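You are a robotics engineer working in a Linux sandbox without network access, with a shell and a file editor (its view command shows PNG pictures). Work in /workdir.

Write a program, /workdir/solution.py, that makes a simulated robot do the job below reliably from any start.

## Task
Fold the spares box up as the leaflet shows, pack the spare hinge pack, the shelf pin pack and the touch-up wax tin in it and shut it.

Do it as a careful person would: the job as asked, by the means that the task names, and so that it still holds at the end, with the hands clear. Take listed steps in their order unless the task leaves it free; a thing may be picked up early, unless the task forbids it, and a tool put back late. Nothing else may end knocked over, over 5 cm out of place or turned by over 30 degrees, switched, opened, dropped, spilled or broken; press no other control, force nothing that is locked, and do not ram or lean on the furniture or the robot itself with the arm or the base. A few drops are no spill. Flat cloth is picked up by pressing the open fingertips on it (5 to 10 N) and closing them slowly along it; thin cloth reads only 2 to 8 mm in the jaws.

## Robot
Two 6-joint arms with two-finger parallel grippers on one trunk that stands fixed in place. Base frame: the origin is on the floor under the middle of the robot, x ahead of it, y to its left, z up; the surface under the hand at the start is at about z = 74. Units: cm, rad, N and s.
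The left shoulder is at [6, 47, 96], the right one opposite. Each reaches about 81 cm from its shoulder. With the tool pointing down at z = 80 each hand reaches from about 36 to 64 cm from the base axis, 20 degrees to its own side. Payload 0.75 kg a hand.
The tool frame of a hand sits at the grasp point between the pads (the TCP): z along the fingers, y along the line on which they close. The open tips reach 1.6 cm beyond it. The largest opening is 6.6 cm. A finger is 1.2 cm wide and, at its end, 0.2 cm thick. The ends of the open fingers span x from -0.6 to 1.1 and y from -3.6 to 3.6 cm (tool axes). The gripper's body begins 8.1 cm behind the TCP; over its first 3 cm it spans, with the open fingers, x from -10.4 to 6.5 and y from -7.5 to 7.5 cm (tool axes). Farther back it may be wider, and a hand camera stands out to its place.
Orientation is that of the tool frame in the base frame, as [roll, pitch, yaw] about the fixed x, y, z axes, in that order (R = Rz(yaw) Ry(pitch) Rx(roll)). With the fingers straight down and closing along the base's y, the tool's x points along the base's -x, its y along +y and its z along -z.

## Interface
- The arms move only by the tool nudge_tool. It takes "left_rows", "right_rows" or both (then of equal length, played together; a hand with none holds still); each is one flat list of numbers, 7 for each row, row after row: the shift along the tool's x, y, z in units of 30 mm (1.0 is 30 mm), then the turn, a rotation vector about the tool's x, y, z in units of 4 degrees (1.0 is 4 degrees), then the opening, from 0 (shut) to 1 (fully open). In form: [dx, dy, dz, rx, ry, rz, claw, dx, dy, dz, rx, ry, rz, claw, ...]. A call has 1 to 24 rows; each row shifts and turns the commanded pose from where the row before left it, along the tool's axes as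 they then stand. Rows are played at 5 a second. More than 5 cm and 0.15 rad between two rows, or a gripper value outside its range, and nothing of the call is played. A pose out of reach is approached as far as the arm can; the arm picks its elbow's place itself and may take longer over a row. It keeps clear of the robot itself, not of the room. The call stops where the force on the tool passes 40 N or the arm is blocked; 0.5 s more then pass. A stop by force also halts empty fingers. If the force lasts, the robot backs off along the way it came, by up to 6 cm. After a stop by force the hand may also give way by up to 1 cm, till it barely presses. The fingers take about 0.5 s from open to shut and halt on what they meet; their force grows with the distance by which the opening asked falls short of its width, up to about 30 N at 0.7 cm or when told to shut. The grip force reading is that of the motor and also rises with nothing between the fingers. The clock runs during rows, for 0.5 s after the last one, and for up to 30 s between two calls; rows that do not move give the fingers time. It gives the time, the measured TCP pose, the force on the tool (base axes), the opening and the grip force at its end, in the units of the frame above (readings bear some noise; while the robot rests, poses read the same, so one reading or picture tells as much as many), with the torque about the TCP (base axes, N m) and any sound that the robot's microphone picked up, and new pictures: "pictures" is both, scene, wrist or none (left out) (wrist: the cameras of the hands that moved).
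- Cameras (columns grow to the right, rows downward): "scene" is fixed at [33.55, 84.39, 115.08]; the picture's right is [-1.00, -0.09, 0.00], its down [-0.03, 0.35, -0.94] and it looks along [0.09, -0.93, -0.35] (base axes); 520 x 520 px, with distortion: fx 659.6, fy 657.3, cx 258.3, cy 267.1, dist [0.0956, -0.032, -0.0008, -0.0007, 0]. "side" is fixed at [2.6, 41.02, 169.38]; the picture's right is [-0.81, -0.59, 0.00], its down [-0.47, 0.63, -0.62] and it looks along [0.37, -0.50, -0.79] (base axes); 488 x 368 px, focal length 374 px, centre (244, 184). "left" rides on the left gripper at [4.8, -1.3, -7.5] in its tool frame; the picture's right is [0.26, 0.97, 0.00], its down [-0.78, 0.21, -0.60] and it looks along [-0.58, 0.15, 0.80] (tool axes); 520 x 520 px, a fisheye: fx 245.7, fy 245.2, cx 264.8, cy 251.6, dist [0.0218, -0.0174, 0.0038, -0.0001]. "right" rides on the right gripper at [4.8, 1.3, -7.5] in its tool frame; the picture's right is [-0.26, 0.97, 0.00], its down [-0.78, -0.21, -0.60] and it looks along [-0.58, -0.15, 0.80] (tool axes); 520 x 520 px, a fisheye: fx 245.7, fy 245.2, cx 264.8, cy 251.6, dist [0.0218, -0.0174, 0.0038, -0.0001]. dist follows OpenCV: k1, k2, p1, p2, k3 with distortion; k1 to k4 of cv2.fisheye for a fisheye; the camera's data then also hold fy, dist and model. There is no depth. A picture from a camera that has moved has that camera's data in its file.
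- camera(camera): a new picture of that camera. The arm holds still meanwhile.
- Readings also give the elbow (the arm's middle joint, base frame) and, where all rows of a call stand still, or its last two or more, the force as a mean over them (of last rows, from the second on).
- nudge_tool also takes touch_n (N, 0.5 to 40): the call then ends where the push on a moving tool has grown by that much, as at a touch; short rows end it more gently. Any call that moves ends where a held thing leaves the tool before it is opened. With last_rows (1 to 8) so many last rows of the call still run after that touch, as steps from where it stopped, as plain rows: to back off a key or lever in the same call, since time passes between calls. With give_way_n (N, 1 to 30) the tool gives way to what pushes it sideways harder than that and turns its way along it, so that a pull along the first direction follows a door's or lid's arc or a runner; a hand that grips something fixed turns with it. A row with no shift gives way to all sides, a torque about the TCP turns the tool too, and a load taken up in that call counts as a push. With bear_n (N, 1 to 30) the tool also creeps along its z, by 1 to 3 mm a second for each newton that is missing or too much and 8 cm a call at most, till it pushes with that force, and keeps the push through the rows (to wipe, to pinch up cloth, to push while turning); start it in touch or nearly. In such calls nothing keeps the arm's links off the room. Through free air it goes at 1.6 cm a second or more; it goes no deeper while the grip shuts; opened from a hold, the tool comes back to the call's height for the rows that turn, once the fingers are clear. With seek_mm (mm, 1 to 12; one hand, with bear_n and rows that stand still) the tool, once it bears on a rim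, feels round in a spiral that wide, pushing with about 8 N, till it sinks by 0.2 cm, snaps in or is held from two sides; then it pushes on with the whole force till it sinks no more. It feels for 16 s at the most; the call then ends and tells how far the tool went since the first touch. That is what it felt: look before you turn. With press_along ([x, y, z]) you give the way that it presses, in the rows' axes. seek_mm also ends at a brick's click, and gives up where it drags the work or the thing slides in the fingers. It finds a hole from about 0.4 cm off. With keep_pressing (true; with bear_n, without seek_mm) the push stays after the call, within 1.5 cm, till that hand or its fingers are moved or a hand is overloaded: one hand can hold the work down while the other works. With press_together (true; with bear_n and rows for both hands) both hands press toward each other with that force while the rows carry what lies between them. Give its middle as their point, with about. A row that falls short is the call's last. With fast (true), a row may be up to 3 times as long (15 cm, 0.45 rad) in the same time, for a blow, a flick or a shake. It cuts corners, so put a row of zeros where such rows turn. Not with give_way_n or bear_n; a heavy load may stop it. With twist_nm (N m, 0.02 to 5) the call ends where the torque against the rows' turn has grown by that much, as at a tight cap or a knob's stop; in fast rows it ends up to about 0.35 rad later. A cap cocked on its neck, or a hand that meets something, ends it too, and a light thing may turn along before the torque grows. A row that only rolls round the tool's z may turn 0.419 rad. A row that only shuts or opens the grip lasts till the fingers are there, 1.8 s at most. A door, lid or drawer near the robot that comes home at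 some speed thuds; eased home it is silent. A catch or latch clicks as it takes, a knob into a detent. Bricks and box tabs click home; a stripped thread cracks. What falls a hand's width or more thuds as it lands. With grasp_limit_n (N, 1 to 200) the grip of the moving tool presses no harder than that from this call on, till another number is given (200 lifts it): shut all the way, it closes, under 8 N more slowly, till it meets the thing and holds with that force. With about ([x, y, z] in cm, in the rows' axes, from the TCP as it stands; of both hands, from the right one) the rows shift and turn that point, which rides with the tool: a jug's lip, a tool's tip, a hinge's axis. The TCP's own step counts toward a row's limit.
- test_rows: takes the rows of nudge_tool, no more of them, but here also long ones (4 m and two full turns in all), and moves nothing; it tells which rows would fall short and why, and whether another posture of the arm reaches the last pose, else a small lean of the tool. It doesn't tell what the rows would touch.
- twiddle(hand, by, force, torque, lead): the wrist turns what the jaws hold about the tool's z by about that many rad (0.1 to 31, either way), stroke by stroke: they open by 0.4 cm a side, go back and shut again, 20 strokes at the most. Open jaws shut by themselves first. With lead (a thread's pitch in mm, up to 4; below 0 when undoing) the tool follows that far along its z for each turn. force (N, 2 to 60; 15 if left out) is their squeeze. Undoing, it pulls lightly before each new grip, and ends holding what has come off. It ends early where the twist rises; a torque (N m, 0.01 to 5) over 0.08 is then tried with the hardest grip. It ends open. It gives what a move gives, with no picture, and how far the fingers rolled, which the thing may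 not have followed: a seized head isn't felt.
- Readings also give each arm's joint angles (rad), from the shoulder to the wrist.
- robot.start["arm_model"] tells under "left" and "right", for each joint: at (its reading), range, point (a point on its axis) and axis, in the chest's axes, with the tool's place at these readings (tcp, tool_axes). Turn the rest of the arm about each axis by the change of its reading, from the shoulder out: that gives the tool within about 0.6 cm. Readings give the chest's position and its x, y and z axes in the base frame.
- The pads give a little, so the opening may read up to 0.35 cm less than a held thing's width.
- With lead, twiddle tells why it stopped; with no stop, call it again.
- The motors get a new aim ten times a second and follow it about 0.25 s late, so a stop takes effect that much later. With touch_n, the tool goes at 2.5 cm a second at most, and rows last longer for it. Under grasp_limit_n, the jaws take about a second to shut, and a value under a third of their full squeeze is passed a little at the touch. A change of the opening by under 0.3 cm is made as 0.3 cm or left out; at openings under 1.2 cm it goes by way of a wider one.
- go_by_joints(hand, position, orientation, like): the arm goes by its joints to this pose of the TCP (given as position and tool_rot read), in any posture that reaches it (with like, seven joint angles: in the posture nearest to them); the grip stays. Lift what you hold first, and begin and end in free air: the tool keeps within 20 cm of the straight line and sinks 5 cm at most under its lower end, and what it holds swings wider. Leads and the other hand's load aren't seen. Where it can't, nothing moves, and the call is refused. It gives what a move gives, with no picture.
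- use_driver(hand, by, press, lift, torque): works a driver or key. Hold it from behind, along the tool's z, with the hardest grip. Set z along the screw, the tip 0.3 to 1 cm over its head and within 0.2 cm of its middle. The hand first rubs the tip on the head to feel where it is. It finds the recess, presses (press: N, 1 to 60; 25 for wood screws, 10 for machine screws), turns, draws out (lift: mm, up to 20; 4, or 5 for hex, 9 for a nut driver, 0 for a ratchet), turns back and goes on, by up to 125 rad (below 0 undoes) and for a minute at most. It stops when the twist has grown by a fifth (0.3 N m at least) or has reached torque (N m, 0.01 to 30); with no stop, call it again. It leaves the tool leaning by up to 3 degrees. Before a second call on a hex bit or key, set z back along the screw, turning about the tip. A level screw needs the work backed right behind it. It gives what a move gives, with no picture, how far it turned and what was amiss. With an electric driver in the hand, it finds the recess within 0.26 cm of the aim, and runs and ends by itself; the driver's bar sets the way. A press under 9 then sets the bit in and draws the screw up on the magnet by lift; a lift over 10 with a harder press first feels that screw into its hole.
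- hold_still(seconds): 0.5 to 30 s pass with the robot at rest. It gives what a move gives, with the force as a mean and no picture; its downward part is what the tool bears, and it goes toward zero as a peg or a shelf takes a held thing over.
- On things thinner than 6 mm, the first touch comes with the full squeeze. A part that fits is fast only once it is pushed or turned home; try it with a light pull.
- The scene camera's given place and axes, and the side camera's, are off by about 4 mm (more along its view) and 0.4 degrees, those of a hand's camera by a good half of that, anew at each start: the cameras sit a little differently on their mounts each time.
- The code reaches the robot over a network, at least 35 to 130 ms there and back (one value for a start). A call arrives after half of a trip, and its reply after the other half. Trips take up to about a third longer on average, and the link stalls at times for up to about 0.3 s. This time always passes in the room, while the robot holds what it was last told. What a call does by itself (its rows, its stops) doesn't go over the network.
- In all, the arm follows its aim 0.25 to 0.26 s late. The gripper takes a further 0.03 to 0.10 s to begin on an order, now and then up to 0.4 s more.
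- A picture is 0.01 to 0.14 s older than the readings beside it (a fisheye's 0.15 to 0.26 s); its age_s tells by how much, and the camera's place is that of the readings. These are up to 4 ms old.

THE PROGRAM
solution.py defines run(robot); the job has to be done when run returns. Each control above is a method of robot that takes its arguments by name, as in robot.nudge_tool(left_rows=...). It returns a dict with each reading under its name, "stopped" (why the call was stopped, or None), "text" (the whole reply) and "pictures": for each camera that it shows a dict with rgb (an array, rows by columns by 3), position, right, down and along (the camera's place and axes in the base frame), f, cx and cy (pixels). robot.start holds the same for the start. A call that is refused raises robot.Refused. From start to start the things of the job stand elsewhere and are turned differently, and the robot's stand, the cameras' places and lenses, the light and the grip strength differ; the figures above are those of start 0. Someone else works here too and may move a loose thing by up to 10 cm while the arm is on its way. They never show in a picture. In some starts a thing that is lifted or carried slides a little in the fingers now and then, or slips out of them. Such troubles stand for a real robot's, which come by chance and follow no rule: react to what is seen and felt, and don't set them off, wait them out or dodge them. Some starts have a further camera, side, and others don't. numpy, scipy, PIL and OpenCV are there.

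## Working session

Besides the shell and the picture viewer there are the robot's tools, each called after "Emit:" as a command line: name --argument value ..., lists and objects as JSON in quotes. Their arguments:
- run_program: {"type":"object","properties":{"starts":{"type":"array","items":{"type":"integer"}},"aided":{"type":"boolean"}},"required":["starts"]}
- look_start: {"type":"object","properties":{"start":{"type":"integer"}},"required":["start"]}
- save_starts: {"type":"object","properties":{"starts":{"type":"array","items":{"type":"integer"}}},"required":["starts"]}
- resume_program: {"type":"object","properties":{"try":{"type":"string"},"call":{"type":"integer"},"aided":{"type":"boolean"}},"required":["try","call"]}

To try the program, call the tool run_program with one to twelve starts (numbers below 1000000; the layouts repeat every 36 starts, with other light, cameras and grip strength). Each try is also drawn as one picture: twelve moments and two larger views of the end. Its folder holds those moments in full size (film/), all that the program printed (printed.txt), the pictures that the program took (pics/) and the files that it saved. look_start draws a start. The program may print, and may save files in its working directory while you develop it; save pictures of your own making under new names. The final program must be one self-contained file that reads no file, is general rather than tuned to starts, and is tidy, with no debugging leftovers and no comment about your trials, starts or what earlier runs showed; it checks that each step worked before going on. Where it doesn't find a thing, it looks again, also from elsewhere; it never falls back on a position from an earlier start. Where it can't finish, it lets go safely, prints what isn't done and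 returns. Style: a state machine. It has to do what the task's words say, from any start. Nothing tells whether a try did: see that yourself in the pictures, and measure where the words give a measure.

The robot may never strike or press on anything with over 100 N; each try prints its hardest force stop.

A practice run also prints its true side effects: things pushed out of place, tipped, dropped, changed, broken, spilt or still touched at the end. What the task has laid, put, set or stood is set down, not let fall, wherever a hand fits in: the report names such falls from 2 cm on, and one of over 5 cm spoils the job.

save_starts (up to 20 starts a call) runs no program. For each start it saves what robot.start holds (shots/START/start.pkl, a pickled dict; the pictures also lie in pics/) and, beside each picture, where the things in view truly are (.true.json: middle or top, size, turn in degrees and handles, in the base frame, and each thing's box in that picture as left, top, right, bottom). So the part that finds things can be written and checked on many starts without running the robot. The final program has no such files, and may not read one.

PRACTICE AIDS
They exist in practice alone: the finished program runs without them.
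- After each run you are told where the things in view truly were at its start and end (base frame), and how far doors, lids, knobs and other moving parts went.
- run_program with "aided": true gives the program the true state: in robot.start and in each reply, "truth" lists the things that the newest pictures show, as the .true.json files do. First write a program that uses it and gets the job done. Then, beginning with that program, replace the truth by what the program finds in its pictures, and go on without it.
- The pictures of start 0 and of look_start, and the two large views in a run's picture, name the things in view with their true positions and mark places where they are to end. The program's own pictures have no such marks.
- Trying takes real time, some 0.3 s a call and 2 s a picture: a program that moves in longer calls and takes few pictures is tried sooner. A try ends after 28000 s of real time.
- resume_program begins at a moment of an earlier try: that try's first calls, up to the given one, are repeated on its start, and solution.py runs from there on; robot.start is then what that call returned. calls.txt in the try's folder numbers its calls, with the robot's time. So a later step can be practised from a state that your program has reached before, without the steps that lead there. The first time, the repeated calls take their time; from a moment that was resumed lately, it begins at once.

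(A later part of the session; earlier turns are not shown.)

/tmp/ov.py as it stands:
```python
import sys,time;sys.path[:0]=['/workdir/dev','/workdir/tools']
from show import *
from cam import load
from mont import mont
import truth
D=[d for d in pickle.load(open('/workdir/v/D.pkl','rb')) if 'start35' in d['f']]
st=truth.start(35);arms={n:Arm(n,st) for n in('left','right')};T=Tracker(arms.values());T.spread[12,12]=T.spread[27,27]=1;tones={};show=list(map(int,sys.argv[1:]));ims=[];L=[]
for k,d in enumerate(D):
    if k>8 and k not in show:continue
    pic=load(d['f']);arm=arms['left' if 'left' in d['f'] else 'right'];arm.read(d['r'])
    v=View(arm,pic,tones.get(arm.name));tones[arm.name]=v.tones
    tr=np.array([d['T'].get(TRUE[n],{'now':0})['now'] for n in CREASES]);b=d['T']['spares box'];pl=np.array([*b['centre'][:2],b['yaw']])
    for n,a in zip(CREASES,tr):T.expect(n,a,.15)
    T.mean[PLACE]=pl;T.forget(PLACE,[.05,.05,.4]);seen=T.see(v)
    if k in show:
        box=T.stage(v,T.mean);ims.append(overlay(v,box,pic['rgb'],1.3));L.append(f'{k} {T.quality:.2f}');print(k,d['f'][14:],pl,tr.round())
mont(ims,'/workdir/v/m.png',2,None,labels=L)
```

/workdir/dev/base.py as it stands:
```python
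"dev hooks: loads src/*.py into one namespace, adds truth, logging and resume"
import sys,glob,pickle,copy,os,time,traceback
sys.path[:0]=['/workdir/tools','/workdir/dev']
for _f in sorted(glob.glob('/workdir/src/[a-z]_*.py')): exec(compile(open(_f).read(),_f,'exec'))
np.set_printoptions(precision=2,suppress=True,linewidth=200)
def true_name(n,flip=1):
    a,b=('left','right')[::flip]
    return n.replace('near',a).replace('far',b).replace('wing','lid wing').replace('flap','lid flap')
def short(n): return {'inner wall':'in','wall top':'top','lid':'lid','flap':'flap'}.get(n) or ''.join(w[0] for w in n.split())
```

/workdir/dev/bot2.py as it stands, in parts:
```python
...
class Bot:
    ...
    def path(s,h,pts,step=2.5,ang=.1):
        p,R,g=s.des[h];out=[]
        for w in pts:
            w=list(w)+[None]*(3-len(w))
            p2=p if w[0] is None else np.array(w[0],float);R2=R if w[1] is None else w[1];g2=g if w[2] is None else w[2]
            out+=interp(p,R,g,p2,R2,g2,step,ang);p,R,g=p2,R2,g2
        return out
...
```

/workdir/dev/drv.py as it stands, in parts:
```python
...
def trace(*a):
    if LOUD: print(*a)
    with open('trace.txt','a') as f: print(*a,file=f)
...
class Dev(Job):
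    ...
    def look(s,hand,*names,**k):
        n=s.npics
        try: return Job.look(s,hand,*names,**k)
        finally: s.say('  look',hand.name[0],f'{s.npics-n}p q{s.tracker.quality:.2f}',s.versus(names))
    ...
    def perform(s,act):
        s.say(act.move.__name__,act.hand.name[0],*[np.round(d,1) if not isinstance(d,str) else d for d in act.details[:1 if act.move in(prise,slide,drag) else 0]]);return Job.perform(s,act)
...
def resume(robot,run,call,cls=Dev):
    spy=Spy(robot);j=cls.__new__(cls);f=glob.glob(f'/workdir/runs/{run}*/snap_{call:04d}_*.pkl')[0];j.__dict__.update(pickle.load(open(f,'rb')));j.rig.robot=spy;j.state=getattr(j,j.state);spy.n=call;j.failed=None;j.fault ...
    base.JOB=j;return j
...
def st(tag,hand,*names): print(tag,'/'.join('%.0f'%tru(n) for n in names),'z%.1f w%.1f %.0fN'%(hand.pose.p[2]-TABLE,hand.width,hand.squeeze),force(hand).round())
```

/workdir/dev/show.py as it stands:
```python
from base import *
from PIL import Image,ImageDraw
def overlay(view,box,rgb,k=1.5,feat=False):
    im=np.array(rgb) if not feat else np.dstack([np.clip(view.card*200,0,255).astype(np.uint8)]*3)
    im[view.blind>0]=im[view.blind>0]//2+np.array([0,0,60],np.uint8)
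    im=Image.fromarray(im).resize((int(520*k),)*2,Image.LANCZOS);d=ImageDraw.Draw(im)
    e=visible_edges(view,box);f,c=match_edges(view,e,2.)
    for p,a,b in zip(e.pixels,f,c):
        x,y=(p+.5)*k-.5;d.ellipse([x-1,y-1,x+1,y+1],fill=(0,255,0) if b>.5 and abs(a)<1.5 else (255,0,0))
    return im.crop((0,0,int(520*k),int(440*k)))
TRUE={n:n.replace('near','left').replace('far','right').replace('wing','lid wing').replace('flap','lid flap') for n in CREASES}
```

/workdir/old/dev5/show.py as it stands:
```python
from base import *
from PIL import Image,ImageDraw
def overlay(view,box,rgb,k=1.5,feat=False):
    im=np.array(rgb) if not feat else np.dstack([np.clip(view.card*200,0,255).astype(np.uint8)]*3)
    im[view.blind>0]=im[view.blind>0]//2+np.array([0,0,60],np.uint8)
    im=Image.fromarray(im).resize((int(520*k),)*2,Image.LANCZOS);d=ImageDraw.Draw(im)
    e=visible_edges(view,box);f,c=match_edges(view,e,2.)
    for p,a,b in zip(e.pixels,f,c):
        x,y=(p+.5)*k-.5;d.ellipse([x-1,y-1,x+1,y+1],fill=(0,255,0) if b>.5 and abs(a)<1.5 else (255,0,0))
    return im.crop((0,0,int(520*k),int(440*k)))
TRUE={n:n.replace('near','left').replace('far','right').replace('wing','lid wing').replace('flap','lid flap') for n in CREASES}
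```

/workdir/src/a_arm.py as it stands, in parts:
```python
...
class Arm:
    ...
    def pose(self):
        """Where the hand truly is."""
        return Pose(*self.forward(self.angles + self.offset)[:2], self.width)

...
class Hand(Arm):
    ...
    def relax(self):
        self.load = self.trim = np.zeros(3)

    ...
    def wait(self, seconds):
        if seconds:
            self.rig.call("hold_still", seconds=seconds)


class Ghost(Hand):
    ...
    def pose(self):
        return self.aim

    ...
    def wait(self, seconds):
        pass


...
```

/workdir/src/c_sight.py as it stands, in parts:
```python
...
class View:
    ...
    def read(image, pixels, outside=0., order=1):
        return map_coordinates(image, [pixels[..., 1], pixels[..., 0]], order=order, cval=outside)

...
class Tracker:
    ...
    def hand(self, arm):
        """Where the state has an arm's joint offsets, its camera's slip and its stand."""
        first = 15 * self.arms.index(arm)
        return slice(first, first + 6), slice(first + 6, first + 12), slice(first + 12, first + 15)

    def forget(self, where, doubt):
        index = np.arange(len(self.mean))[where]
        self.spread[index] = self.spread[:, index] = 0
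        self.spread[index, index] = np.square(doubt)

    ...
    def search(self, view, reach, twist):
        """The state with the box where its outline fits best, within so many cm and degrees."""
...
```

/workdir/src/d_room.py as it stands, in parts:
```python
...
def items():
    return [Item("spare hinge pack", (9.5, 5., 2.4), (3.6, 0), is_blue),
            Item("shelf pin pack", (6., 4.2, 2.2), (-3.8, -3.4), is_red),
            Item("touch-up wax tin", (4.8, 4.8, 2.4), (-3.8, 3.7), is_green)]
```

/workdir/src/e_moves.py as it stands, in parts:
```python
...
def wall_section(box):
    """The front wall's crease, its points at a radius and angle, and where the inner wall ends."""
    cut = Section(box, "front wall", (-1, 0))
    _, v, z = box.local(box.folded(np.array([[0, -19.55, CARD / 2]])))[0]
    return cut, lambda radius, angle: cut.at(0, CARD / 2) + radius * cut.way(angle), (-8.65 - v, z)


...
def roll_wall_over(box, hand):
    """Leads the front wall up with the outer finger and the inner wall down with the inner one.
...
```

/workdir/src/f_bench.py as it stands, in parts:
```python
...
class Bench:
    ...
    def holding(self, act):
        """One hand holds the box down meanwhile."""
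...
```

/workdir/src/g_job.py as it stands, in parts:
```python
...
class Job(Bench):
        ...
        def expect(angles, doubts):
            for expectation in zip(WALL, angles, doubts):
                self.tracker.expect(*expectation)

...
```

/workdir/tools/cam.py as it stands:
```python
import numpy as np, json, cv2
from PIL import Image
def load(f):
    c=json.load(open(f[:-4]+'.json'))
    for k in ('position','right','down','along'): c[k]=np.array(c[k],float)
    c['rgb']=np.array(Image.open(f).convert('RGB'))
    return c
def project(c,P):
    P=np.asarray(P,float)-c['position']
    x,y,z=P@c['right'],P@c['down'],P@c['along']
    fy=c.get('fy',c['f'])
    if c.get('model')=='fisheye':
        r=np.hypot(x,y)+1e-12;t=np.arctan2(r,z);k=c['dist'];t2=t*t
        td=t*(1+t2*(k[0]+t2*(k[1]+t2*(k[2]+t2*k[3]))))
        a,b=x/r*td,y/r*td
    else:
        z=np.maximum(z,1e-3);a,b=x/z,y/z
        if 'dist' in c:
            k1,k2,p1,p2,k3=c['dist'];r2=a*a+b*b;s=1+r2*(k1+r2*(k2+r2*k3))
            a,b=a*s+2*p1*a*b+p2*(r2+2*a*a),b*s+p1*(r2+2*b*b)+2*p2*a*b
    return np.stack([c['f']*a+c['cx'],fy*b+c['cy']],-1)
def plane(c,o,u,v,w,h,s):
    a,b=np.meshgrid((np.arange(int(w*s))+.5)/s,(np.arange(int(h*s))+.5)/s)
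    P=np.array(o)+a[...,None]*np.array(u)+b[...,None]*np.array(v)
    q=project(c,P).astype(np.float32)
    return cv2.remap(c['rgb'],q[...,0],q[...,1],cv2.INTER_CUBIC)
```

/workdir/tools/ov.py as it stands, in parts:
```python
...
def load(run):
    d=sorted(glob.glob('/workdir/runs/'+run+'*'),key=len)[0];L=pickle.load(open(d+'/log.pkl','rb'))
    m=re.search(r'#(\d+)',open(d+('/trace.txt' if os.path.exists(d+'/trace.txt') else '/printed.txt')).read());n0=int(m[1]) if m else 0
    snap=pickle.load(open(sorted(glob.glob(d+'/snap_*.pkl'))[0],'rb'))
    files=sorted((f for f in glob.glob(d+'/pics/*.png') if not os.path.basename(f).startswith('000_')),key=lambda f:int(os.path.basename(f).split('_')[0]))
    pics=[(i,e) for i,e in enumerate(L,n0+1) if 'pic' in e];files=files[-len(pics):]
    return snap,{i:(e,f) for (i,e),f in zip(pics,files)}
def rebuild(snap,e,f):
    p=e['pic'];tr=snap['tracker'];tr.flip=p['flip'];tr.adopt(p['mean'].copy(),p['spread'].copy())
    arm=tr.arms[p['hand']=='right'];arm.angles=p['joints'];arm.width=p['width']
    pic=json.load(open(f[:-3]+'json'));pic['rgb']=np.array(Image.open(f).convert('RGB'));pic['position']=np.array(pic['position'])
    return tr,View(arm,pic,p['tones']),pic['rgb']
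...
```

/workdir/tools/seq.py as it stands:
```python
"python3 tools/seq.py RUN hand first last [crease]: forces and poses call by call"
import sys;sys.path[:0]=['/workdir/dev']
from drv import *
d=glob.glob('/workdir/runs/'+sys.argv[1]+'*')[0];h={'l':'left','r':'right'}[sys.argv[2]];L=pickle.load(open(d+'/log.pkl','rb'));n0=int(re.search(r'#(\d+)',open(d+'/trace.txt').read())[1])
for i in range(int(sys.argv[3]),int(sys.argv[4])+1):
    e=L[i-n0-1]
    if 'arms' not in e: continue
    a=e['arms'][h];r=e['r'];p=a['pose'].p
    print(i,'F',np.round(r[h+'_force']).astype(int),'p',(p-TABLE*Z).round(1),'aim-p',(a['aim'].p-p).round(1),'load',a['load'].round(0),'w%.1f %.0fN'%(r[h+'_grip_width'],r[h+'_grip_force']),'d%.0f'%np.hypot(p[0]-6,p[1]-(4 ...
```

```bash
cd /workdir; python3 tools/seq.py 109_start139 r 444 456 "front wall" "wall top" "inner wall" 2>&1 | cut -c1-170; python3 tools/seq.py 109_start138 r $(grep -o "#[0-9]* break_wall_top" runs/109_start138/trace.txt | head -1 | tr -dc 0-9) +12 "front wall" "wall top" "inner wall" 2>&1 | cut -c1-170 | head -14; cat tools/cracks.py; python3 tools/cracks.py 109 105 | cut -c1-220; sed -n '/^def wall_section/,/^def lift_front/p' src/e_moves.py; sed -n '/^class Section/,/^class\|^def /p' src/b_box.py
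```

```text
445 F [0 0 4] p [ 46.5 -26.3   9.9] aim-p [0.1 0.1 0.1] load [0. 0. 0.] w5.0 0N d46 33 1 37 
446 F [ 0 -1  4] p [ 46.6 -26.3   9.9] aim-p [0.1 0.  0.1] load [0. 0. 0.] w5.0 0N d46 33 1 37 
448 F [2 0 3] p [ 46.5 -26.2   9.9] aim-p [0.1 0.  0.2] load [0. 0. 0.] w5.0 0N d46 33 1 37 
449 F [-3 -3 -4] p [ 45.8 -23.6   3.7] aim-p [-0.2  0.7  0. ] load [0. 0. 0.] w0.4 24N d46 42 8 29 
450 F [-12  -9   8] p [ 46.2 -24.7   2.4] aim-p [-0.2  0.5 -0.2] load [0. 0. 0.] w0.6 23N d46 22 29 64 
451 F [ -8 -10   8] p [ 46.4 -25.    1.6] aim-p [-0.2  0.4 -0.1] load [-0. -0. -3.] w0.2 24N d46 9 29 99 
452 F [-5 -7  8] p [ 46.3 -25.    1.5] aim-p [-0.2  0.4 -0.1] load [-0. -0. -3.] w0.2 24N d46 9 29 99 
453 F [ 6  4 -7] p [ 45.9 -24.6   2.5] aim-p [0.2 0.1 0.3] load [0. 0. 0.] w5.0 0N d46 18 13 58 
454 F [ 2  1 -7] p [ 45.9 -23.7   9.9] aim-p [-0.   0.2  0.1] load [0. 0. 0.] w6.6 0N d46 18 13 58 
455 F [ 2  2 -6] p [ 45.9 -23.7  10. ] aim-p [-0.1  0.1 -0. ] load [0. 0. 0.] w6.6 0N d46 18 13 58 
"python3 tools/cracks.py RUN... : the breaking of the wall top"
import sys;sys.path[:0]=['/workdir/dev']
from drv import *
for d in sorted(sum((glob.glob('/workdir/runs/'+a+'*') for a in sys.argv[1:]),[])):
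    if not os.path.exists(d+'/log.pkl'): continue
    L=pickle.load(open(d+'/log.pkl','rb'));txt=open(d+'/trace.txt').read();n0=int(re.search(r'#(\d+)',txt)[1])
    for m in re.finditer(r'#(\d+) break_wall_top (.).*\n(?:#\d+   look.*\n)',txt):
        a,h=int(m[1]),{'l':'left','r':'right'}[m[2]]
        f=lambda e:'/'.join('%.0f'%e['T'][n]['now'] for n in WALL)
        ks=[k for k in range(a-n0,min(a-n0+25,len(L))) if 'arms' in L[k] and L[k]['arms'][h]['load'][2]<-2.5]
        if not ks: continue
        k=ks[0];out=[]
        for e in L[k-2:k+1]+[L[k+3]]:
            A=e['arms'][h];t=e['T']['spares box'];yaw=np.radians(t['yaw']);loc=lambda p:np.array([np.cos(yaw)*p[0]+np.sin(yaw)*p[1],-np.sin(yaw)*p[0]+np.cos(yaw)*p[1],p[2]])
            out.append(f(e)+' '+str(loc(A['aim'].p-A['pose'].p).round(1))+' w%.1f'%e['r'][h+'_grip_width'])
        e=L[k-2];A=e['arms'][h];t=e['T']['spares box']
        print(d[14:].replace('_start','/'),'u%.1f'%loc(A['pose'].p-t['centre'])[0],' | '.join(out))
105/108 u0.2 56/9/14 [-0.2 -0.6 -0.3] w0.4 | 26/78/11 [-0.3 -0.  -0.4] w0.3 | 12/106/25 [-0.3 -0.1 -0.2] w0.3 | 22/62/16 [-0.2 -0.2  0.1] w6.6
105/109 u0.2 41/26/7 [-0.1  0.8 -0.1] w0.2 | 25/78/9 [-0.1  0.1 -0.3] w0.2 | 17/110/11 [-0.1 -0.2 -0.5] w0.2 | 26/65/7 [-0.   0.1 -0.1] w6.6
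105/110 u0.5 53/12/16 [ 0.2 -0.3 -0.2] w0.4 | 28/81/12 [ 0.1 -0.1 -0.4] w0.7 | 14/104/25 [ 0.1  0.1 -0.2] w0.3 | 24/62/16 [ 0.2  0.  -0. ] w6.6
105/111 u0.3 44/25/9 [-0.3  0.4 -0.1] w0.2 | 26/74/14 [-0.3  0.2 -0.3] w0.2 | 16/96/25 [-0.3 -0.  -0.4] w0.3 | 25/59/13 [-0.2  0.1 -0.1] w6.5
105/112 u-0.0 48/15/18 [-0.2  0.2 -0.1] w0.4 | 23/76/18 [-0.2  0.3 -0.2] w0.3 | 12/95/39 [-0.2  0.1 -0.1] w0.4 | 22/56/27 [ 0.  -0.   0.1] w6.6
105/113 u-0.6 52/10/19 [-0.1 -0.3  0. ] w0.4 | 28/82/15 [-0.2 -0.2 -0.3] w1.0 | 10/107/26 [-0.2  0.1 -0. ] w0.3 | 20/63/15 [-0.2  0.1  0.3] w6.6
105/114 u0.2 44/18/18 [-0.2  0.4  0.1] w0.4 | 25/78/13 [-0.3  0.1 -0.3] w0.3 | 13/100/31 [-0.2  0.1 -0.2] w0.3 | 22/59/25 [0.1 0.  0.1] w6.6
105/115 u0.8 51/15/13 [-0.  -0.1 -0.2] w0.3 | 23/82/11 [-0.2  0.3 -0.1] w0.2 | 14/100/28 [-0.2  0.1 -0.3] w0.3 | 24/60/17 [0.2 0.1 0. ] w6.6
105/116 u-0.1 44/14/21 [-0.2  0.6  0. ] w0.4 | 26/76/15 [-0.3  0.1 -0.3] w0.3 | 13/94/38 [-0.3  0.1 -0.3] w0.3 | 23/56/27 [-0.1 -0.  -0.1] w6.6
105/117 u0.5 48/19/12 [ 0.   0.  -0.2] w0.3 | 27/81/11 [ 0.1 -0.  -0.2] w0.4 | 15/104/23 [ 0.   0.  -0.3] w0.3 | 24/62/15 [-0.1  0.1 -0. ] w6.6
105/118 u0.4 53/9/18 [-0.2 -0.2 -0.2] w0.4 | 30/79/13 [-0.2 -0.2 -0.4] w0.7 | 12/104/27 [-0.3  0.2 -0.1] w0.3 | 22/62/18 [-0.1 -0.3  0.3] w6.6
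105/119 u0.2 53/10/18 [-0.5 -0.4 -0.1] w0.4 | 29/81/14 [-0.5 -0.3 -0.4] w0.8 | 11/105/27 [-0.6  0.  -0.1] w0.3 | 21/62/17 [-0.4 -0.2  0.5] w6.6
109/132 u0.5 52/14/14 [-0.2 -0.1 -0.2] w0.4 | 27/80/14 [-0.2 -0.1 -0.3] w0.7 | 12/105/24 [-0.3  0.1 -0.1] w0.3 | 22/62/14 [-0.1  0.3  0.2] w6.6
109/133 u-0.1 52/10/18 [-0.3 -0.2 -0. ] w0.4 | 29/76/17 [-0.4 -0.1 -0.4] w0.8 | 11/107/25 [-0.5  0.1  0. ] w0.3 | 21/63/17 [-0.2 -0.1  0.3] w6.6
109/134 u0.4 51/15/13 [-0.3  0.  -0.4] w0.3 | 22/81/12 [-0.3  0.4 -0.1] w0.2 | 13/106/24 [-0.3  0.2 -0.2] w0.3 | 23/62/16 [-0.2  0.2  0.2] w6.6
109/135 u0.6 48/12/20 [-0.2  0.2 -0.2] w0.4 | 24/74/18 [-0.2  0.3 -0.2] w0.3 | 14/97/30 [-0.3  0.2 -0.3] w0.3 | 24/59/20 [ 0.  -0.   0.2] w6.6
109/136 u-0.4 44/28/7 [0.  0.5 0.1] w0.3 | 23/83/7 [ 0.   0.3 -0.2] w0.2 | 16/108/15 [ 0.   0.1 -0.4] w0.2 | 25/64/7 [ 0.1 -0.1  0. ] w6.6
109/137 u0.5 49/10/22 [-0.4  0.2 -0.2] w0.4 | 24/70/23 [-0.3  0.4 -0.2] w0.3 | 12/97/36 [-0.5  0.2 -0.1] w0.3 | 22/56/26 [-0.2 -0.2 -0.1] w6.6
109/138 u-0.1 51/11/18 [-0.1  0.  -0.3] w0.4 | 24/74/19 [-0.2  0.3 -0.2] w0.3 | 13/102/27 [-0.2  0.1 -0.3] w0.3 | 23/61/18 [-0.  -0.1 -0. ] w6.6
109/139 u-0.3 42/8/29 [0.  0.8 0. ] w0.4 | 22/29/64 [-0.   0.5 -0.2] w0.6 | 9/29/99 [-0.1  0.5 -0.1] w0.2 | 18/13/58 [-0.   0.2  0.1] w6.6
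109/140 u1.1 42/22/14 [-0.4  0.7  0. ] w0.3 | 25/75/16 [-0.5  0.2 -0.3] w0.3 | 13/99/32 [-0.4  0.1 -0.2] w0.3 | 23/58/23 [-0.2  0.2  0.1] w6.6
109/141 u0.3 54/11/14 [-0.  -0.4 -0.3] w0.3 | 23/80/12 [-0.1  0.3 -0.2] w0.2 | 13/105/25 [-0.1  0.1 -0.2] w0.3 | 23/62/16 [ 0.1 -0.1  0. ] w6.6
109/142 u0.3 53/12/14 [-0.  -0.3 -0.2] w0.4 | 21/85/10 [-0.1  0.3  0. ] w0.2 | 12/106/25 [-0.1  0.2 -0.1] w0.3 | 21/63/16 [0.1 0.1 0.3] w6.6
109/143 u1.2 51/9/21 [-0.2 -0.2 -0.1] w0.5 | 21/75/20 [-0.3  0.4 -0. ] w0.3 | 11/102/29 [-0.3  0.2  0. ] w0.3 | 21/60/20 [-0.  -0.1  0.1] w6.5
def wall_section(box):
    """The front wall's crease, its points at a radius and angle, and where the inner wall ends."""
    cut = Section(box, "front wall", (-1, 0))
    _, v, z = box.local(box.folded(np.array([[0, -19.55, CARD / 2]])))[0]
    return cut, lambda radius, angle: cut.at(0, CARD / 2) + radius * cut.way(angle), (-8.65 - v, z)


def lift_front_wall(box, hand):
class Section:
    """A crease seen end on: x runs out of the box and z up, from the table under the crease."""

    def __init__(self, box, name, camera, along=0.):
        panel = PANELS[name]
        self.out, self.camera = box.way(*panel.out), box.way(*camera)
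        self.origin = box.at(*panel.crease[:2]) + along * self.camera
        line = panel.crease + along * np.array([*camera, 0]) + np.outer(span(0, 17, .05), panel.out)
        self.length = .05 * (SHAPE.label(line) == NAMES.index(name)).sum()

    def way(self, angle):
        return self.out * cos(angle) + Z * sin(angle)

    def at(self, x, z):
        return self.origin + self.out * x + Z * z

    def hand(self, p, roll, w=0., finger=0):
        """A hand rolled inwards about the crease, with the middle (0), the inner (-1) or the
        outer (1) fingertip at p."""
        return Pose(p - finger * self.way(roll) * w / 2, axes(-self.way(roll + 90), self.camera), w)
```

```bash
cd /workdir; sed -n '/^class Tracker/,$p' src/c_sight.py; cat tools/regwall.py
```

```text
class Tracker:
    """A Kalman filter on the arms' joint offsets, their cameras' seats and the box's state."""

    def __init__(self, arms):
        self.arms = list(arms)
        self.flip = 1
        self.mean = np.zeros(53)
        hand = [.01, .008, .008, .04, .04, .04] + [.17] * 3 + [.003] * 3 + [.3, .15, .12]
        self.spread = np.diag(np.square(hand * 2 + [9, 9, 30] + [.2] * 14 + [0] * 6))

    @property
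    def box(self):
        return Box(self.mean[PLACE], self.mean[ANGLES], self.flip)

    def likely_boxes(self):
        """The box with its very doubtful creases at angles all over their likely range."""
        doubts = np.sqrt(np.diag(self.spread)[ANGLES])
        doubts[doubts <= 8] = 0
        return [Box(self.mean[PLACE], self.mean[ANGLES] + k * doubts, self.flip)
                for k in ((-2, -1, 0, 1, 2) if doubts.any() else (0,))]

    def hand(self, arm):
        """Where the state has an arm's joint offsets, its camera's slip and its stand."""
        first = 15 * self.arms.index(arm)
        return slice(first, first + 6), slice(first + 6, first + 12), slice(first + 12, first + 15)

    def forget(self, where, doubt):
        index = np.arange(len(self.mean))[where]
        self.spread[index] = self.spread[:, index] = 0
        self.spread[index, index] = np.square(doubt)

    def expect(self, name, angle, doubt):
        """Notes that a crease has been worked, and about where it should have come to rest."""
        index = ANGLES.start + CREASES.index(name)
        self.mean[index] = angle
        self.forget([index], doubt)

    def loosen(self, place, angles):
        """Allows for the box having shifted, and for these creases having moved by so much."""
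        more = np.zeros(len(self.mean))
        more[PLACE] = place, place, 4 * place
        more[ANGLES] = [angles.get(name, .1 + .8 * (abs(angle) > 1.5)) for name, angle in self.box.angles.items()]
        self.spread += np.diag(more ** 2)

    def doubt(self, name):
        index = ANGLES.start + CREASES.index(name)
        return np.sqrt(self.spread[index, index])

    def adopt(self, mean, spread):
        self.mean, self.spread = mean, spread
        for arm in self.arms:
            arm.offset, _, arm.stand = (mean[part].copy() for part in self.hand(arm))

    def touch(self, arm, height):
        """Learns from the fingertips being at a known height."""
        tip, _, pivots, hinges = arm.forward(arm.angles + arm.offset)
        slope = np.zeros(len(self.mean))
        joints, _, stand = self.hand(arm)
        slope[joints], slope[stand] = np.cross(hinges, tip - pivots)[:, 2], Z
        gain = self.spread @ slope / (slope @ self.spread @ slope + .04 ** 2)
        self.adopt(self.mean + gain * (height - tip[2]), self.spread - np.outer(gain, slope @ self.spread))

    def stage(self, view, state):
        """Puts the camera where this state has it, and gives the state's box."""
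        joints, slip, stand = self.hand(view.arm)
        view.locate(state[joints], state[slip] + state[JITTER], state[stand])
        return Box(state[PLACE], state[ANGLES], self.flip)

    def place_camera(self, view):
        """Puts the camera of any picture where the present state has it."""
        view.locate(*(self.mean[part] for part in self.hand(view.arm)))

    def slopes(self, view, box, edges):
        """How many pixels each edge point moves out for each unit of the state."""
        def about(pivots, hinges):
            return np.einsum("nj,nkj->nk", edges.pull, np.cross(hinges, edges.points[:, None] - pivots))

        joints, slip, stand = self.hand(view.arm)
        result = np.zeros((len(edges.points), len(self.mean)))
        result[:, joints], result[:, stand] = -about(view.pivots, view.hinges), -edges.pull
        result[:, slip] = result[:, JITTER] = -np.hstack([edges.pull @ view.tool, about(view.eye, view.tool.T)])
        result[:, PLACE] = np.hstack([edges.pull[:, :2], np.radians(about(box.origin, Z))])
        pivots = np.einsum("kij,kj->ki", box.turns, [p.crease for p in PANELS.values()]) + box.shifts
        outs = np.einsum("kij,kj->ki", box.turns, [p.out for p in PANELS.values()])
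        swings = about(pivots, np.cross(outs, box.turns[:, :, 2])) * MOVES[:, edges.panel].T
        result[:, ANGLES] = np.radians(swings[:, 1:])
        return result

    def refine(self, view, state, reaches, trusted):
        """Fits the state to the edges of the trusted panels."""
        prior = np.linalg.inv(self.spread)
        for reach in reaches:
            box = self.stage(view, state)
            edges = visible_edges(view, box, trusted[SHAPE.panel])
            found, clear = match_edges(view, edges, reach)
            slopes, step = self.slopes(view, box, edges), np.zeros(len(state))
            for scale in np.maximum(reach / np.arange(1.5, 5), .9):
                miss = (found - slopes @ step) / scale
                weights = clear ** 2 * np.where(edges.cut, .3, .1) / (scale * (1 + miss ** 2)) ** 2
                sureness = prior + slopes.T @ (weights[:, None] * slopes)
                step = np.linalg.solve(sureness, slopes.T @ (weights * found) - prior @ (state - self.mean))
            state = state + step
        return state, np.linalg.inv(sureness)

    def scan(self, view, state, names, trusted):
        """Tries one crease at all its likely angles, or two together more coarsely."""
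        index = [ANGLES.start + CREASES.index(name) for name in names]
        doubts, grids, coarse = np.array([self.doubt(name) for name in names]), [], 1.7 ** (len(names) - 1)
        for name, mean, doubt in zip(names, self.mean[index], doubts):
            reach, most = (3 * doubt, 100) if name in ("back wall", "lid") else (max(2.5 * doubt, 48), 150)
            angles = np.arange(mean - reach, mean + reach, coarse * (1.3 if name == "lid" else 2.5))
            grids.append(angles[(angles > (-50 if "ear" in name else -8)) & (angles < most)])
        faces = SHAPE.faces[(MOVES[NAMES.index(names[0])] & trusted)[SHAPE.label(SHAPE.faces)]]

        def score(angles):
            state[index] = angles
            box = self.stage(view, state)
            _, fits, weights = agreement(view, box, trusted[SHAPE.panel], 2.5 * coarse)
            return ((fits - .35) @ weights - 1.5 * view.off_card(box.folded(faces)).sum()
                    - 3 * np.log1p(((angles - self.mean[index]) / doubts) ** 2 / 3).sum())

        state[index] = max(itertools.product(*grids), key=score)

    def search(self, view, reach, twist):
        """The state with the box where its outline fits best, within so many cm and degrees."""
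        state = self.mean.copy()
        box = self.stage(view, state)
        points, outs, _ = box.rim()
        around = (points + 1.6 * outs)[SHAPE.cut][::3]
        around = around[np.isinf(box.hits(view.eye, around).max(0))]
        points = np.vstack([box.folded(SHAPE.faces[::3]), around]) - box.origin
        signs = np.where(np.arange(len(points)) < len(points) - len(around), 1, -1.5)
        image = cv2.GaussianBlur(view.whiteness, (0, 0), 2)
        steps = np.linspace(-reach, reach, 2 * min(int(reach), 13) + 1)
        places = box.origin + np.array([(x, y, 0) for x in steps for y in steps])
        best = -np.inf
        for yaw in np.arange(-twist, twist + .1, 4.):
            pixels = view.project(places[:, None] + points @ spin(Z, yaw).T)
            scores = view.read(image, pixels, order=0) @ signs
            if scores.max() > best:
                best, state[PLACE] = scores.max(), [*places[scores.argmax(), :2], box.place[2] + yaw]
        return state

    def fit(self, view, state, reaches):
        """Fits the state to a picture: first the panels that are well known, then the others."""
        def placed():
            return np.array([not set(lineage(name)) & set(doubtful) for name in NAMES])

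        doubtful = [name for name in CREASES if self.doubt(name) >= UNSURE]
        state, spread = self.refine(view, state, reaches, placed())
        while doubtful:
            names = [doubtful.pop(0)]
            if PARTNERS.get(names[0]) in doubtful:
                names.append(doubtful.pop(doubtful.index(PARTNERS[names[0]])))
            self.scan(view, state, names, placed())
            state, spread = self.refine(view, state, (3,), placed())
        state, spread = self.refine(view, state, (4, 3, 2.5), placed())
        box = self.stage(view, state)
        panels, fits, weights = agreement(view, box)
        support, expected = (np.bincount(panels, values, len(NAMES)) for values in (fits * weights, weights))
        seen = {name for group in (np.eye(len(NAMES)), MOVES)
                for name, good in zip(NAMES, group @ support > np.maximum(3, group @ expected / 2)) if good}
        surprise = (state - self.mean) @ np.linalg.solve(self.spread, state - self.mean)
        lid = box.folded(SHAPE.faces[SHAPE.label(SHAPE.faces) == NAMES.index("lid")])
        quality = (support.sum() / (expected.sum() + 10) - max(0, surprise - 60) / 300
                   - max(0, 2 * view.off_card(lid).mean() - .1))
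        return Fit(quality, support.sum(), state, spread, seen)

    def adopt_fit(self, view, fit):
        """Takes the fit over, but for the doubtful creases that the picture doesn't show."""
        guesses = [(name, angle, self.doubt(name)) for name, angle in self.box.angles.items()]
        self.adopt(fit.state, fit.spread)
        self.stage(view, fit.state)
        for name, angle, doubt in guesses:
            if doubt >= UNSURE and name not in fit.seen:
                self.expect(name, angle, doubt)
            elif doubt >= UNSURE and self.doubt(name) >= SURE:
                self.expect(name, self.box[name], max(UNSURE, self.doubt(name)))

    def see(self, view, reach=0):
        """Takes in a picture; with a reach (cm), the box is looked for that far off if need be."""
        self.mean[JITTER] = 0
        self.forget(JITTER, [.06] * 3 + [.002] * 3)
        fit = self.fit(view, self.mean.copy(), (14, 9, 6, 4))
        if fit.quality < .7 and reach:
            loose = copy.copy(self)
            loose.spread = self.spread.copy()
            loose.forget(PLACE, [9, 9, 30])
            found = self.search(view, reach, 44)
            near, far = (tracker.fit(view, found.copy(), (20, 14, 9, 6, 4)) for tracker in (self, loose))
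            far = far._replace(quality=(far.quality - .04) * (far.support > 50))
            fit = max(fit, near, far, key=lambda f: f.quality)
        self.quality = fit.quality
        if fit.quality > .55:
            self.adopt_fit(view, fit)
        return fit.quality > .55

    def worth(self, view, names):
        """How much a picture from an imagined view would tell of the box's place and these creases."""
        box = self.stage(view, self.mean)
        edges = visible_edges(view, box)
        wanted = [*range(PLACE.start, PLACE.stop), *(ANGLES.start + CREASES.index(n) for n in names)]
        slopes = self.slopes(view, box, edges)[edges.cut][:, wanted] * ([.1, .1, .5] + [1.5] * len(names))
        doubts = np.diag(np.linalg.inv(.05 * slopes.T @ slopes + .02 * np.eye(len(wanted))))
        return -np.log(doubts + .1).sum() + np.log(1 + edges.cut.sum())
"python3 tools/regwall.py RUN... : refit the logged pictures in which both walls are doubtful"
import sys;sys.path[:0]=['/workdir/tools']
from ov import *
for run in sys.argv[1:]:
    snap,P=load(run);out=[]
    for c,(e,f) in P.items():
        sp=np.sqrt(np.diag(e['pic']['spread'])[ANGLES])
        if min(sp[0],sp[2])<5 or len(out)>(3 if '106' not in run else 19): continue
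        tr,v,rgb=rebuild(snap,e,f);t=time.time();ok=tr.see(v,13);b=tr.box;T=[e['T'][n]['now'] for n in WALL]
        out.append(f"{c}:{'' if ok else 'NO '}q{tr.quality:.2f} {b['front wall']-T[0]:.0f}({tr.doubt('front wall'):.0f}),{b['wall top']+b['inner wall']-T[1]-T[2]:.0f}({tr.doubt('inner wall'):.0f}) {time.time()-t:.0f}s")
    print(run[9:],' | '.join(out))
```

```bash
cd /workdir; sed -n 1,30p tools/ov.py; cat > tools/hyp.py <<'E'
"python3 tools/hyp.py RUN... : was the top crease broken? fits of both guesses"
import sys;sys.path[:0]=['/workdir/tools']
from ov import *
for d in sorted(sum((glob.glob('/workdir/runs/'+a+'*') for a in sys.argv[1:]),[])):
    run=d[14:]
    if not os.path.exists(d+'/log.pkl'): continue
    txt=open(d+'/trace.txt').read();m=re.search(r'#(\d+) break_wall_top .*\n(?:.*\n)*?#(\d+) roll_wall_over.*\n',txt)
    if not m: continue
    snap,P=load(run);out=[]
    for c,(e,f) in P.items():
        if not int(m[1])+8<c<int(m[2])+12: continue
        T=[e['T'][n]['now'] for n in WALL]
        if T[0]>40: continue
        r=[]
        for top,inn in((58,20),(14,62)):
            tr,v,rgb=rebuild(snap,e,f)
            for x in zip(WALL,(21,top,inn),(6,1,12)): tr.expect(*x)
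            tr.mean[JITTER]=0;tr.forget(JITTER,[.06]*3+[.002]*3)
            F=tr.fit(v,tr.mean.copy(),(14,9,6,4));r.append((F.support,F.state[ANGLES][:3]))
        out.append('%d: %+.1f fw%.0f/%.0f'%(c,r[0][0]-r[1][0],r[0][1][0],r[1][1][0]))
    print(run.replace('_start','/'),'/'.join('%.0f'%t for t in T),' | '.join(out[:4]),flush=True)
E
python3 tools/hyp.py 109 2>&1 | cut -c1-200
```

```text
"python3 tools/ov.py RUN call... : refit logged pictures, draw overlays to v/ov.png"
import sys,json;sys.path[:0]=['/workdir/dev']
from drv import *
from show import overlay,Image
def load(run):
    d=sorted(glob.glob('/workdir/runs/'+run+'*'),key=len)[0];L=pickle.load(open(d+'/log.pkl','rb'))
    m=re.search(r'#(\d+)',open(d+('/trace.txt' if os.path.exists(d+'/trace.txt') else '/printed.txt')).read());n0=int(m[1]) if m else 0
    snap=pickle.load(open(sorted(glob.glob(d+'/snap_*.pkl'))[0],'rb'))
    files=sorted((f for f in glob.glob(d+'/pics/*.png') if not os.path.basename(f).startswith('000_')),key=lambda f:int(os.path.basename(f).split('_')[0]))
    pics=[(i,e) for i,e in enumerate(L,n0+1) if 'pic' in e];files=files[-len(pics):]
    return snap,{i:(e,f) for (i,e),f in zip(pics,files)}
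def rebuild(snap,e,f):
    p=e['pic'];tr=snap['tracker'];tr.flip=p['flip'];tr.adopt(p['mean'].copy(),p['spread'].copy())
    arm=tr.arms[p['hand']=='right'];arm.angles=p['joints'];arm.width=p['width']
    pic=json.load(open(f[:-3]+'json'));pic['rgb']=np.array(Image.open(f).convert('RGB'));pic['position']=np.array(pic['position'])
    return tr,View(arm,pic,p['tones']),pic['rgb']
def versus(tr,e,names=None):
    T=e['T'];b=tr.box;t=T['spares box']
    return ' '.join(f"{short(n)}={b[n]:.0f}({tr.doubt(n):.0f})/{T[true_name(n,b.flip)]['now']:.0f}" for n in CREASES if true_name(n,b.flip) in T and (abs(b[n]-T[true_name(n,b.flip)]['now'])>2.5 or tr.doubt(n)>3))+' e%.1f,%.1f,%.0f'%(b.place[0]-t['centre'][0],b.place[1]-t['centre'][1],(b.place[2]-t['yaw']+90)%180-90)
if __name__=='__main__':
    snap,P=load(sys.argv[1]);ims=[]
    if len(sys.argv)<3: print(list(P))
    for c in sys.argv[2:]:
        e,f=P[int(c)];tr,v,rgb=rebuild(snap,e,f);ok=tr.see(v,13);print(c,ok,'q%.2f'%tr.quality,versus(tr,e))
        ims.append(overlay(v,tr.stage(v,tr.mean),rgb,1.2 if len(sys.argv)<5 else .95))
    if ims:
        n=min(3,len(ims));w,h=ims[0].size;S=Image.new('RGB',(w*n,h*((len(ims)+n-1)//n)))
        for k,im in enumerate(ims):S.paste(im,(k%n*w,k//n*h))
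        S.save('/workdir/v/ov.png')
109/132 22/62/14 478: +14.1 fw18/32 | 481: +7.9 fw23/21 | 484: -28.8 fw19/42
109/133 21/63/17 404: -38.0 fw19/44 | 407: +4.8 fw22/22 | 410: -27.1 fw19/43 | 413: -0.6 fw20/21
109/134 23/62/16 451: -51.8 fw22/45 | 455: +4.6 fw24/22 | 459: +10.4 fw20/35
109/135 24/59/20 477: -11.1 fw18/33 | 480: +7.1 fw24/23 | 483: +1.3 fw21/33 | 486: +4.9 fw21/22
109/136 25/64/7 604: -40.7 fw22/38 | 607: +6.8 fw24/23 | 610: -43.6 fw22/38
109/137 22/56/26 458: +6.7 fw21/33 | 460: -3.1 fw21/33
109/138 23/61/18 521: -19.4 fw21/38 | 525: +8.8 fw24/24 | 529: -21.9 fw21/46
109/139 18/13/58 456: -3.8 fw12/19 | 458: -3.2 fw13/19
109/140 23/58/23 447: +20.4 fw22/22 | 451: +13.3 fw24/22 | 455: -20.8 fw17/33
109/141 23/62/16 482: -26.0 fw36/44 | 485: +5.1 fw23/22 | 488: -28.5 fw37/44
109/142 21/63/16 508: -52.8 fw21/42 | 512: +13.4 fw23/21 | 516: +6.5 fw19/20 | 519: +0.2 fw20/20
109/143 21/60/20 447: +9.9 fw20/23 | 451: +6.0 fw23/24 | 455: +3.0 fw20/34
```

```bash
cd /workdir; cat > solution.py <<'E'
import sys;sys.path[:0]=['/workdir/dev']
from drv import *
def crack(box, hand, radius=4.8):
    cut, arc, (x, z) = wall_section(box)
    slowly = dict(step=.7, angle=4, rest=0, grasp_limit_n=200)
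    hand.go(cut.hand(cut.at(x + .1, z + 2), -20, OPEN))
    for a, roll, w in ((43, -20, 5), (43,-20,3.5),(44, -20, 2), (48, -20, 0), (48, -19, 0)):
        hand.go(cut.hand(arc(radius, a), roll, w), **slowly);st('close r%.2f'%np.linalg.norm(hand.pose.p-arc(0,0)),hand,*WALL)
    hand.go(cut.hand(arc(max(radius, 4.9), 36), 0), cut.hand(arc(5, 25), 20), **slowly);st('roll',hand,*WALL)
    hand.load = -3 * Z
    hand.go(cut.hand(arc(5.1, 17), 35), cut.hand(arc(5.1, 15), 48), **slowly);st('end',hand,*WALL)
    hand.wait(8)
    given = np.linalg.norm(hand.aim.p - hand.pose.p) < 2
    hand.relax()
    hand.go(cut.hand(arc(5.3, 26), 15), cut.hand(arc(5.5, 28), 15, 5), **slowly)
    hand.go(cut.hand(cut.at(7.2, 2.2), 0, OPEN, 1), cut.hand(cut.at(7.2, 10), 0, OPEN, 1), step=1., rest=0);st('out',hand,*WALL)
    return given
def run(robot):
    j=resume(robot,'109_start139',493);hand=j.hand(-1)
    with j.holding(Act(press, j.hand(1), 1, 3.5, 35)):
        print(j.box['front wall'],j.box['inner wall'])
        print(j.perform(Act(crack,hand,4.5)))
        for e in zip(WALL,(22,58,22),(6,1,12)): j.tracker.expect(*e)
        j.look(hand,'front wall','inner wall')
        print(j.perform(Act(roll_wall_over,hand)));st('rolled',hand,*WALL)
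E
```

```text
(no output)
```

Emit:
resume_program --try "109_start139" --call 493 --aided true

```text
start 139: the program crashed; ended at 1062 s after 8 calls; force stops 0; side effects: spares box is still touched; picture: runs/110_start139/film.png
truly, at the start (base frame, cm): spares box middle [40.2, -14.3, 74.1], turned 22.0 degrees; spare hinge pack middle [41.9, -41.9, 75.2], turned 178.0 degrees; spares box inside top [40.2, -14.2, 74.3], turned 22.0 degrees; shelf pin pack middle [28.8, -44.1, 75.1], turned 62.0 degrees; touch-up wax tin middle [45.2, 26.3, 75.2], turned -97.0 degrees; spares box left front ear middle [33.0, -29.3, 74.1], turned to -0.0 degrees (shut 90.0, open 0.0); spares box left side middle [28.8, -18.9, 74.1], turned to 0.0 degrees (shut 90.0, open 0.0); spares box wall top middle [45.5, -27.6, 74.1], turned to -0.0 degrees (shut 90.0, open 0.0); spares box inner wall middle [46.6, -30.4, 74.1], turned to -0.0 degrees (shut 90.0, open 0.0); spares box lid middle [32.1, 6.2, 74.1], turned to 0.0 degrees (shut 90.0, open 0.0); spares box front wall middle [44.4, -24.9, 74.1], turned to -0.0 degrees (shut 90.0, open 0.0); spares box left lid wing middle [21.5, 2.4, 74.1], turned to 0.0 degrees (shut 90.0, open 0.0); spares box back wall middle [36.1, -3.8, 74.1], turned to -0.0 degrees (shut 90.0, open 0.0); spares box left back ear middle [24.7, -8.4, 74.1], turned to 0.0 degrees (shut 90.0, open 0.0); spares box lid flap middle [28.2, 15.8, 74.1], turned to 0.0 degrees (shut 90.0, open 0.0); spares box right lid wing middle [42.4, 10.7, 74.1], turned to 0.0 degrees (shut 90.0, open 0.0)
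truly, at the end (base frame, cm): spares box middle [42.2, -12.7, 74.1], turned 15.0 degrees; spare hinge pack middle [41.9, -41.9, 75.2], turned 178.0 degrees; spares box inside top [42.1, -12.5, 74.3], turned 15.0 degrees; shelf pin pack middle [28.8, -44.1, 75.1], turned 62.0 degrees; touch-up wax tin middle [45.2, 26.3, 75.2], turned -97.0 degrees; spares box back wall middle [39.2, -1.7, 74.1], turned to 0.0 degrees (shut 90.0, open 0.0); spares box left back ear middle [33.5, -6.2, 76.8], turned to 86.1 degrees (shut 90.0, open 0.0); spares box right back ear middle [46.5, -2.7, 76.9], turned to 87.3 degrees (shut 90.0, open 0.0); spares box left side middle [32.9, -15.2, 76.8], turned to 90.9 degrees (shut 90.0, open 0.0); spares box right side middle [51.5, -10.1, 76.8], turned to 88.2 degrees (shut 90.0, open 0.0); spares box left front ear middle [38.0, -22.6, 76.8], turned to 87.8 degrees (shut 90.0, open 0.0); spares box right front ear middle [50.9, -18.9, 76.9], turned to 88.6 degrees (shut 90.0, open 0.0); spares box front wall middle [44.9, -22.8, 76.1], turned to 47.0 degrees (shut 90.0, open 0.0); spares box inner wall middle [45.1, -23.2, 80.6], turned to 71.2 degrees (shut 90.0, open 0.0); spares box wall top middle [45.5, -24.7, 78.3], turned to 11.1 degrees (shut 90.0, open 0.0); spares box lid middle [36.3, 8.7, 74.1], turned to -0.0 degrees (shut 90.0, open 0.0)
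truly, parts that move: spares box left front ear turns from 90 (shut) to 0 (open) degrees: -0 at the start, -47.5 to 145.5 on the way, 87.8 at the end; spares box left side turns from 90 (shut) to 0 (open) degrees: 0 at the start, 0 to 151.5 on the way, 90.9 at the end; spares box wall top turns from 90 (shut) to 0 (open) degrees: -0 at the start, -0.5 to 28.6 on the way, 11.1 at the end; spares box inner wall turns from 90 (shut) to 0 (open) degrees: -0 at the start, -0 to 120.3 on the way, 71.2 at the end; spares box lid turns from 90 (shut) to 0 (open) degrees: 0 at the start, -0.1 to 0.2 on the way, -0 at the end; spares box front wall turns from 90 (shut) to 0 (open) degrees: -0 at the start, -0.3 to 83.2 on the way, 47 at the end; spares box left lid wing turns from 90 (shut) to 0 (open) degrees: 0 at the start, 0 to 0.1 on the way, 0.1 at the end; spares box back wall turns from 90 (shut) to 0 (open) degrees: -0 at the start, -0.5 to 0.4 on the way, 0 at the end
38.52435510476647 28.614232250847735
Traceback (most recent call last):
  File "solution.py", line 22, in run
    print(j.perform(Act(crack,hand,4.5)))
          ~~~~~~~~~^^^^^^^^^^^^^^^^^^^^^
  File "/workdir/dev/drv.py", line 44, in perform
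    s.say(act.move.__name__,act.hand.name[0],*[np.round(d,1) if not isinstance(d,str) else d for d in act.details[:1 if act.move in(prise,slide,drag) else 0]]);return Job.perform(s,act)
                                                                                                                                                                       ~~~~~~~~~~~^^^^^^^
  File "/workdir/src/f_bench.py", line 216, in perform
    self.travel(act.hand, act.poses(self.box)[0])
                          ~~~~~~~~~^^^^^^^^^^
  File "/workdir/src/f_bench.py", line 34, in poses
    return self.rehearse(box).poses
           ~~~~~~~~~~~~~^^^^^
  File "/workdir/src/f_bench.py", line 30, in rehearse
    self.move(box, ghost, *self.details)
    ~~~~~~~~~^^^^^^^^^^^^^^^^^^^^^^^^^^^
  File "solution.py", line 8, in crack
    hand.go(cut.hand(arc(radius, a), roll, w), **slowly);st('close r%.2f'%np.linalg.norm(hand.pose.p-arc(0,0)),hand,*WALL)
                                                         ~~^^^^^^^^^^^^^^^^^^^^^^^^^^^^^^^^^^^^^^^^^^^^^^^^^^^^^^^^^^^^^^^
  File "/workdir/dev/drv.py", line 112, in st
    def st(tag,hand,*names): print(tag,'/'.join('%.0f'%tru(n) for n in names),'z%.1f w%.1f %.0fN'%(hand.pose.p[2]-TABLE,hand.width,hand.squeeze),force(hand).round())
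                                                                                                                                                 ~~~~~^^^^^^
  File "/workdir/dev/drv.py", line 87, in force
    return np.array([e for e in base.JOB.rig.robot.log if hand.name+'_force' in e['r']][-1]['r'][hand.name+'_force'])
                                                          ^^^^^^^^^
AttributeError: 'Ghost' object has no attribute 'name'
```

```bash
cd /workdir; sed -i 's/^def st(tag,hand,\*names): print/def st(tag,hand,*names): isinstance(hand,Ghost) or print/' dev/drv.py
```

```text
(no output)
```

Emit:
resume_program --try "109_start139" --call 493 --aided true

```text
start 139: the program ran to its end; ended at 1167 s after 58 calls; force stops 0; side effects: none; picture: runs/111_start139/film.png
truly, at the start (base frame, cm): spares box middle [40.2, -14.3, 74.1], turned 22.0 degrees; spare hinge pack middle [41.9, -41.9, 75.2], turned 178.0 degrees; spares box inside top [40.2, -14.2, 74.3], turned 22.0 degrees; shelf pin pack middle [28.8, -44.1, 75.1], turned 62.0 degrees; touch-up wax tin middle [45.2, 26.3, 75.2], turned -97.0 degrees; spares box left front ear middle [33.0, -29.3, 74.1], turned to -0.0 degrees (shut 90.0, open 0.0); spares box left side middle [28.8, -18.9, 74.1], turned to 0.0 degrees (shut 90.0, open 0.0); spares box wall top middle [45.5, -27.6, 74.1], turned to -0.0 degrees (shut 90.0, open 0.0); spares box inner wall middle [46.6, -30.4, 74.1], turned to -0.0 degrees (shut 90.0, open 0.0); spares box lid middle [32.1, 6.2, 74.1], turned to 0.0 degrees (shut 90.0, open 0.0); spares box front wall middle [44.4, -24.9, 74.1], turned to -0.0 degrees (shut 90.0, open 0.0); spares box left lid wing middle [21.5, 2.4,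 74.1], turned to 0.0 degrees (shut 90.0, open 0.0); spares box back wall middle [36.1, -3.8, 74.1], turned to -0.0 degrees (shut 90.0, open 0.0); spares box left back ear middle [24.7, -8.4, 74.1], turned to 0.0 degrees (shut 90.0, open 0.0); spares box lid flap middle [28.2, 15.8, 74.1], turned to 0.0 degrees (shut 90.0, open 0.0); spares box right lid wing middle [42.4, 10.7, 74.1], turned to 0.0 degrees (shut 90.0, open 0.0)
truly, at the end (base frame, cm): spares box middle [42.3, -12.6, 74.1], turned 16.0 degrees; spare hinge pack middle [41.9, -41.9, 75.2], turned 178.0 degrees; spares box inside top [42.3, -12.4, 74.3], turned 16.0 degrees; shelf pin pack middle [28.8, -44.1, 75.1], turned 62.0 degrees; touch-up wax tin middle [45.2, 26.3, 75.2], turned -97.0 degrees; spares box left back ear middle [33.5, -6.3, 76.8], turned to 86.0 degrees (shut 90.0, open 0.0); spares box right back ear middle [46.5, -2.6, 76.9], turned to 87.2 degrees (shut 90.0, open 0.0); spares box back wall middle [39.2, -1.7, 74.1], turned to -0.0 degrees (shut 90.0, open 0.0); spares box left side middle [33.0, -15.3, 76.8], turned to 89.6 degrees (shut 90.0, open 0.0); spares box right side middle [51.7, -9.9, 76.8], turned to 88.2 degrees (shut 90.0, open 0.0); spares box inner wall middle [45.0, -22.1, 80.3], turned to 66.3 degrees (shut 90.0, open 0.0); spares box left front ear middle [38.2, -22.6, 76.8], turned to 87.0 degrees (shut 90.0, open 0.0); spares box right front ear middle [51.2, -18.8, 76.9], turned to 88.6 degrees (shut 90.0, open 0.0); spares box front wall middle [45.2, -22.6, 76.2], turned to 50.9 degrees (shut 90.0, open 0.0); spares box wall top middle [45.6, -24.2, 78.6], turned to 31.0 degrees (shut 90.0, open 0.0); spares box lid middle [36.2, 8.7, 74.1], turned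 to -0.0 degrees (shut 90.0, open 0.0)
truly, parts that move: spares box left front ear turns from 90 (shut) to 0 (open) degrees: -0 at the start, -0 to 90 on the way, 87 at the end; spares box left side turns from 90 (shut) to 0 (open) degrees: 0 at the start, 0 to 90.9 on the way, 89.6 at the end; spares box wall top turns from 90 (shut) to 0 (open) degrees: -0 at the start, -0 to 58.9 on the way, 31 at the end; spares box inner wall turns from 90 (shut) to 0 (open) degrees: -0 at the start, -0 to 120.8 on the way, 66.3 at the end; spares box lid turns from 90 (shut) to 0 (open) degrees: 0 at the start, -0.1 to 0 on the way, -0 at the end; spares box front wall turns from 90 (shut) to 0 (open) degrees: -0 at the start, -0 to 90.5 on the way, 50.9 at the end; spares box left lid wing turns from 90 (shut) to 0 (open) degrees: 0 at the start, 0 to 0.1 on the way, 0.1 at the end; spares box back wall turns from 90 (shut) to 0 (open) degrees: -0 at the start, -0 to 0.1 on the way, -0 at the end
38.202697761180275 28.81264261113323
close r4.40 36/11/70 z3.0 w5.0 0N [-2. -1.  4.]
close r4.40 32/11/68 z3.0 w3.5 0N [1. 0. 4.]
close r4.51 33/8/56 z2.8 w2.0 0N [ 8.  2. -2.]
close r4.68 50/12/18 z3.7 w0.4 24N [-2. -1. -3.]
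close r4.68 51/14/16 z3.8 w0.4 24N [-4. -3.  0.]
roll 23/58/37 z2.4 w0.4 24N [-10.  -8.   7.]
end 7/53/78 z1.5 w0.2 24N [-7. -9.  6.]
out 19/31/52 z9.9 w6.6 0N [ 1.  1. -7.]
True
0.83
rolled 51/31/66 z8.7 w2.5 0N [ 2.  1. -6.]
```

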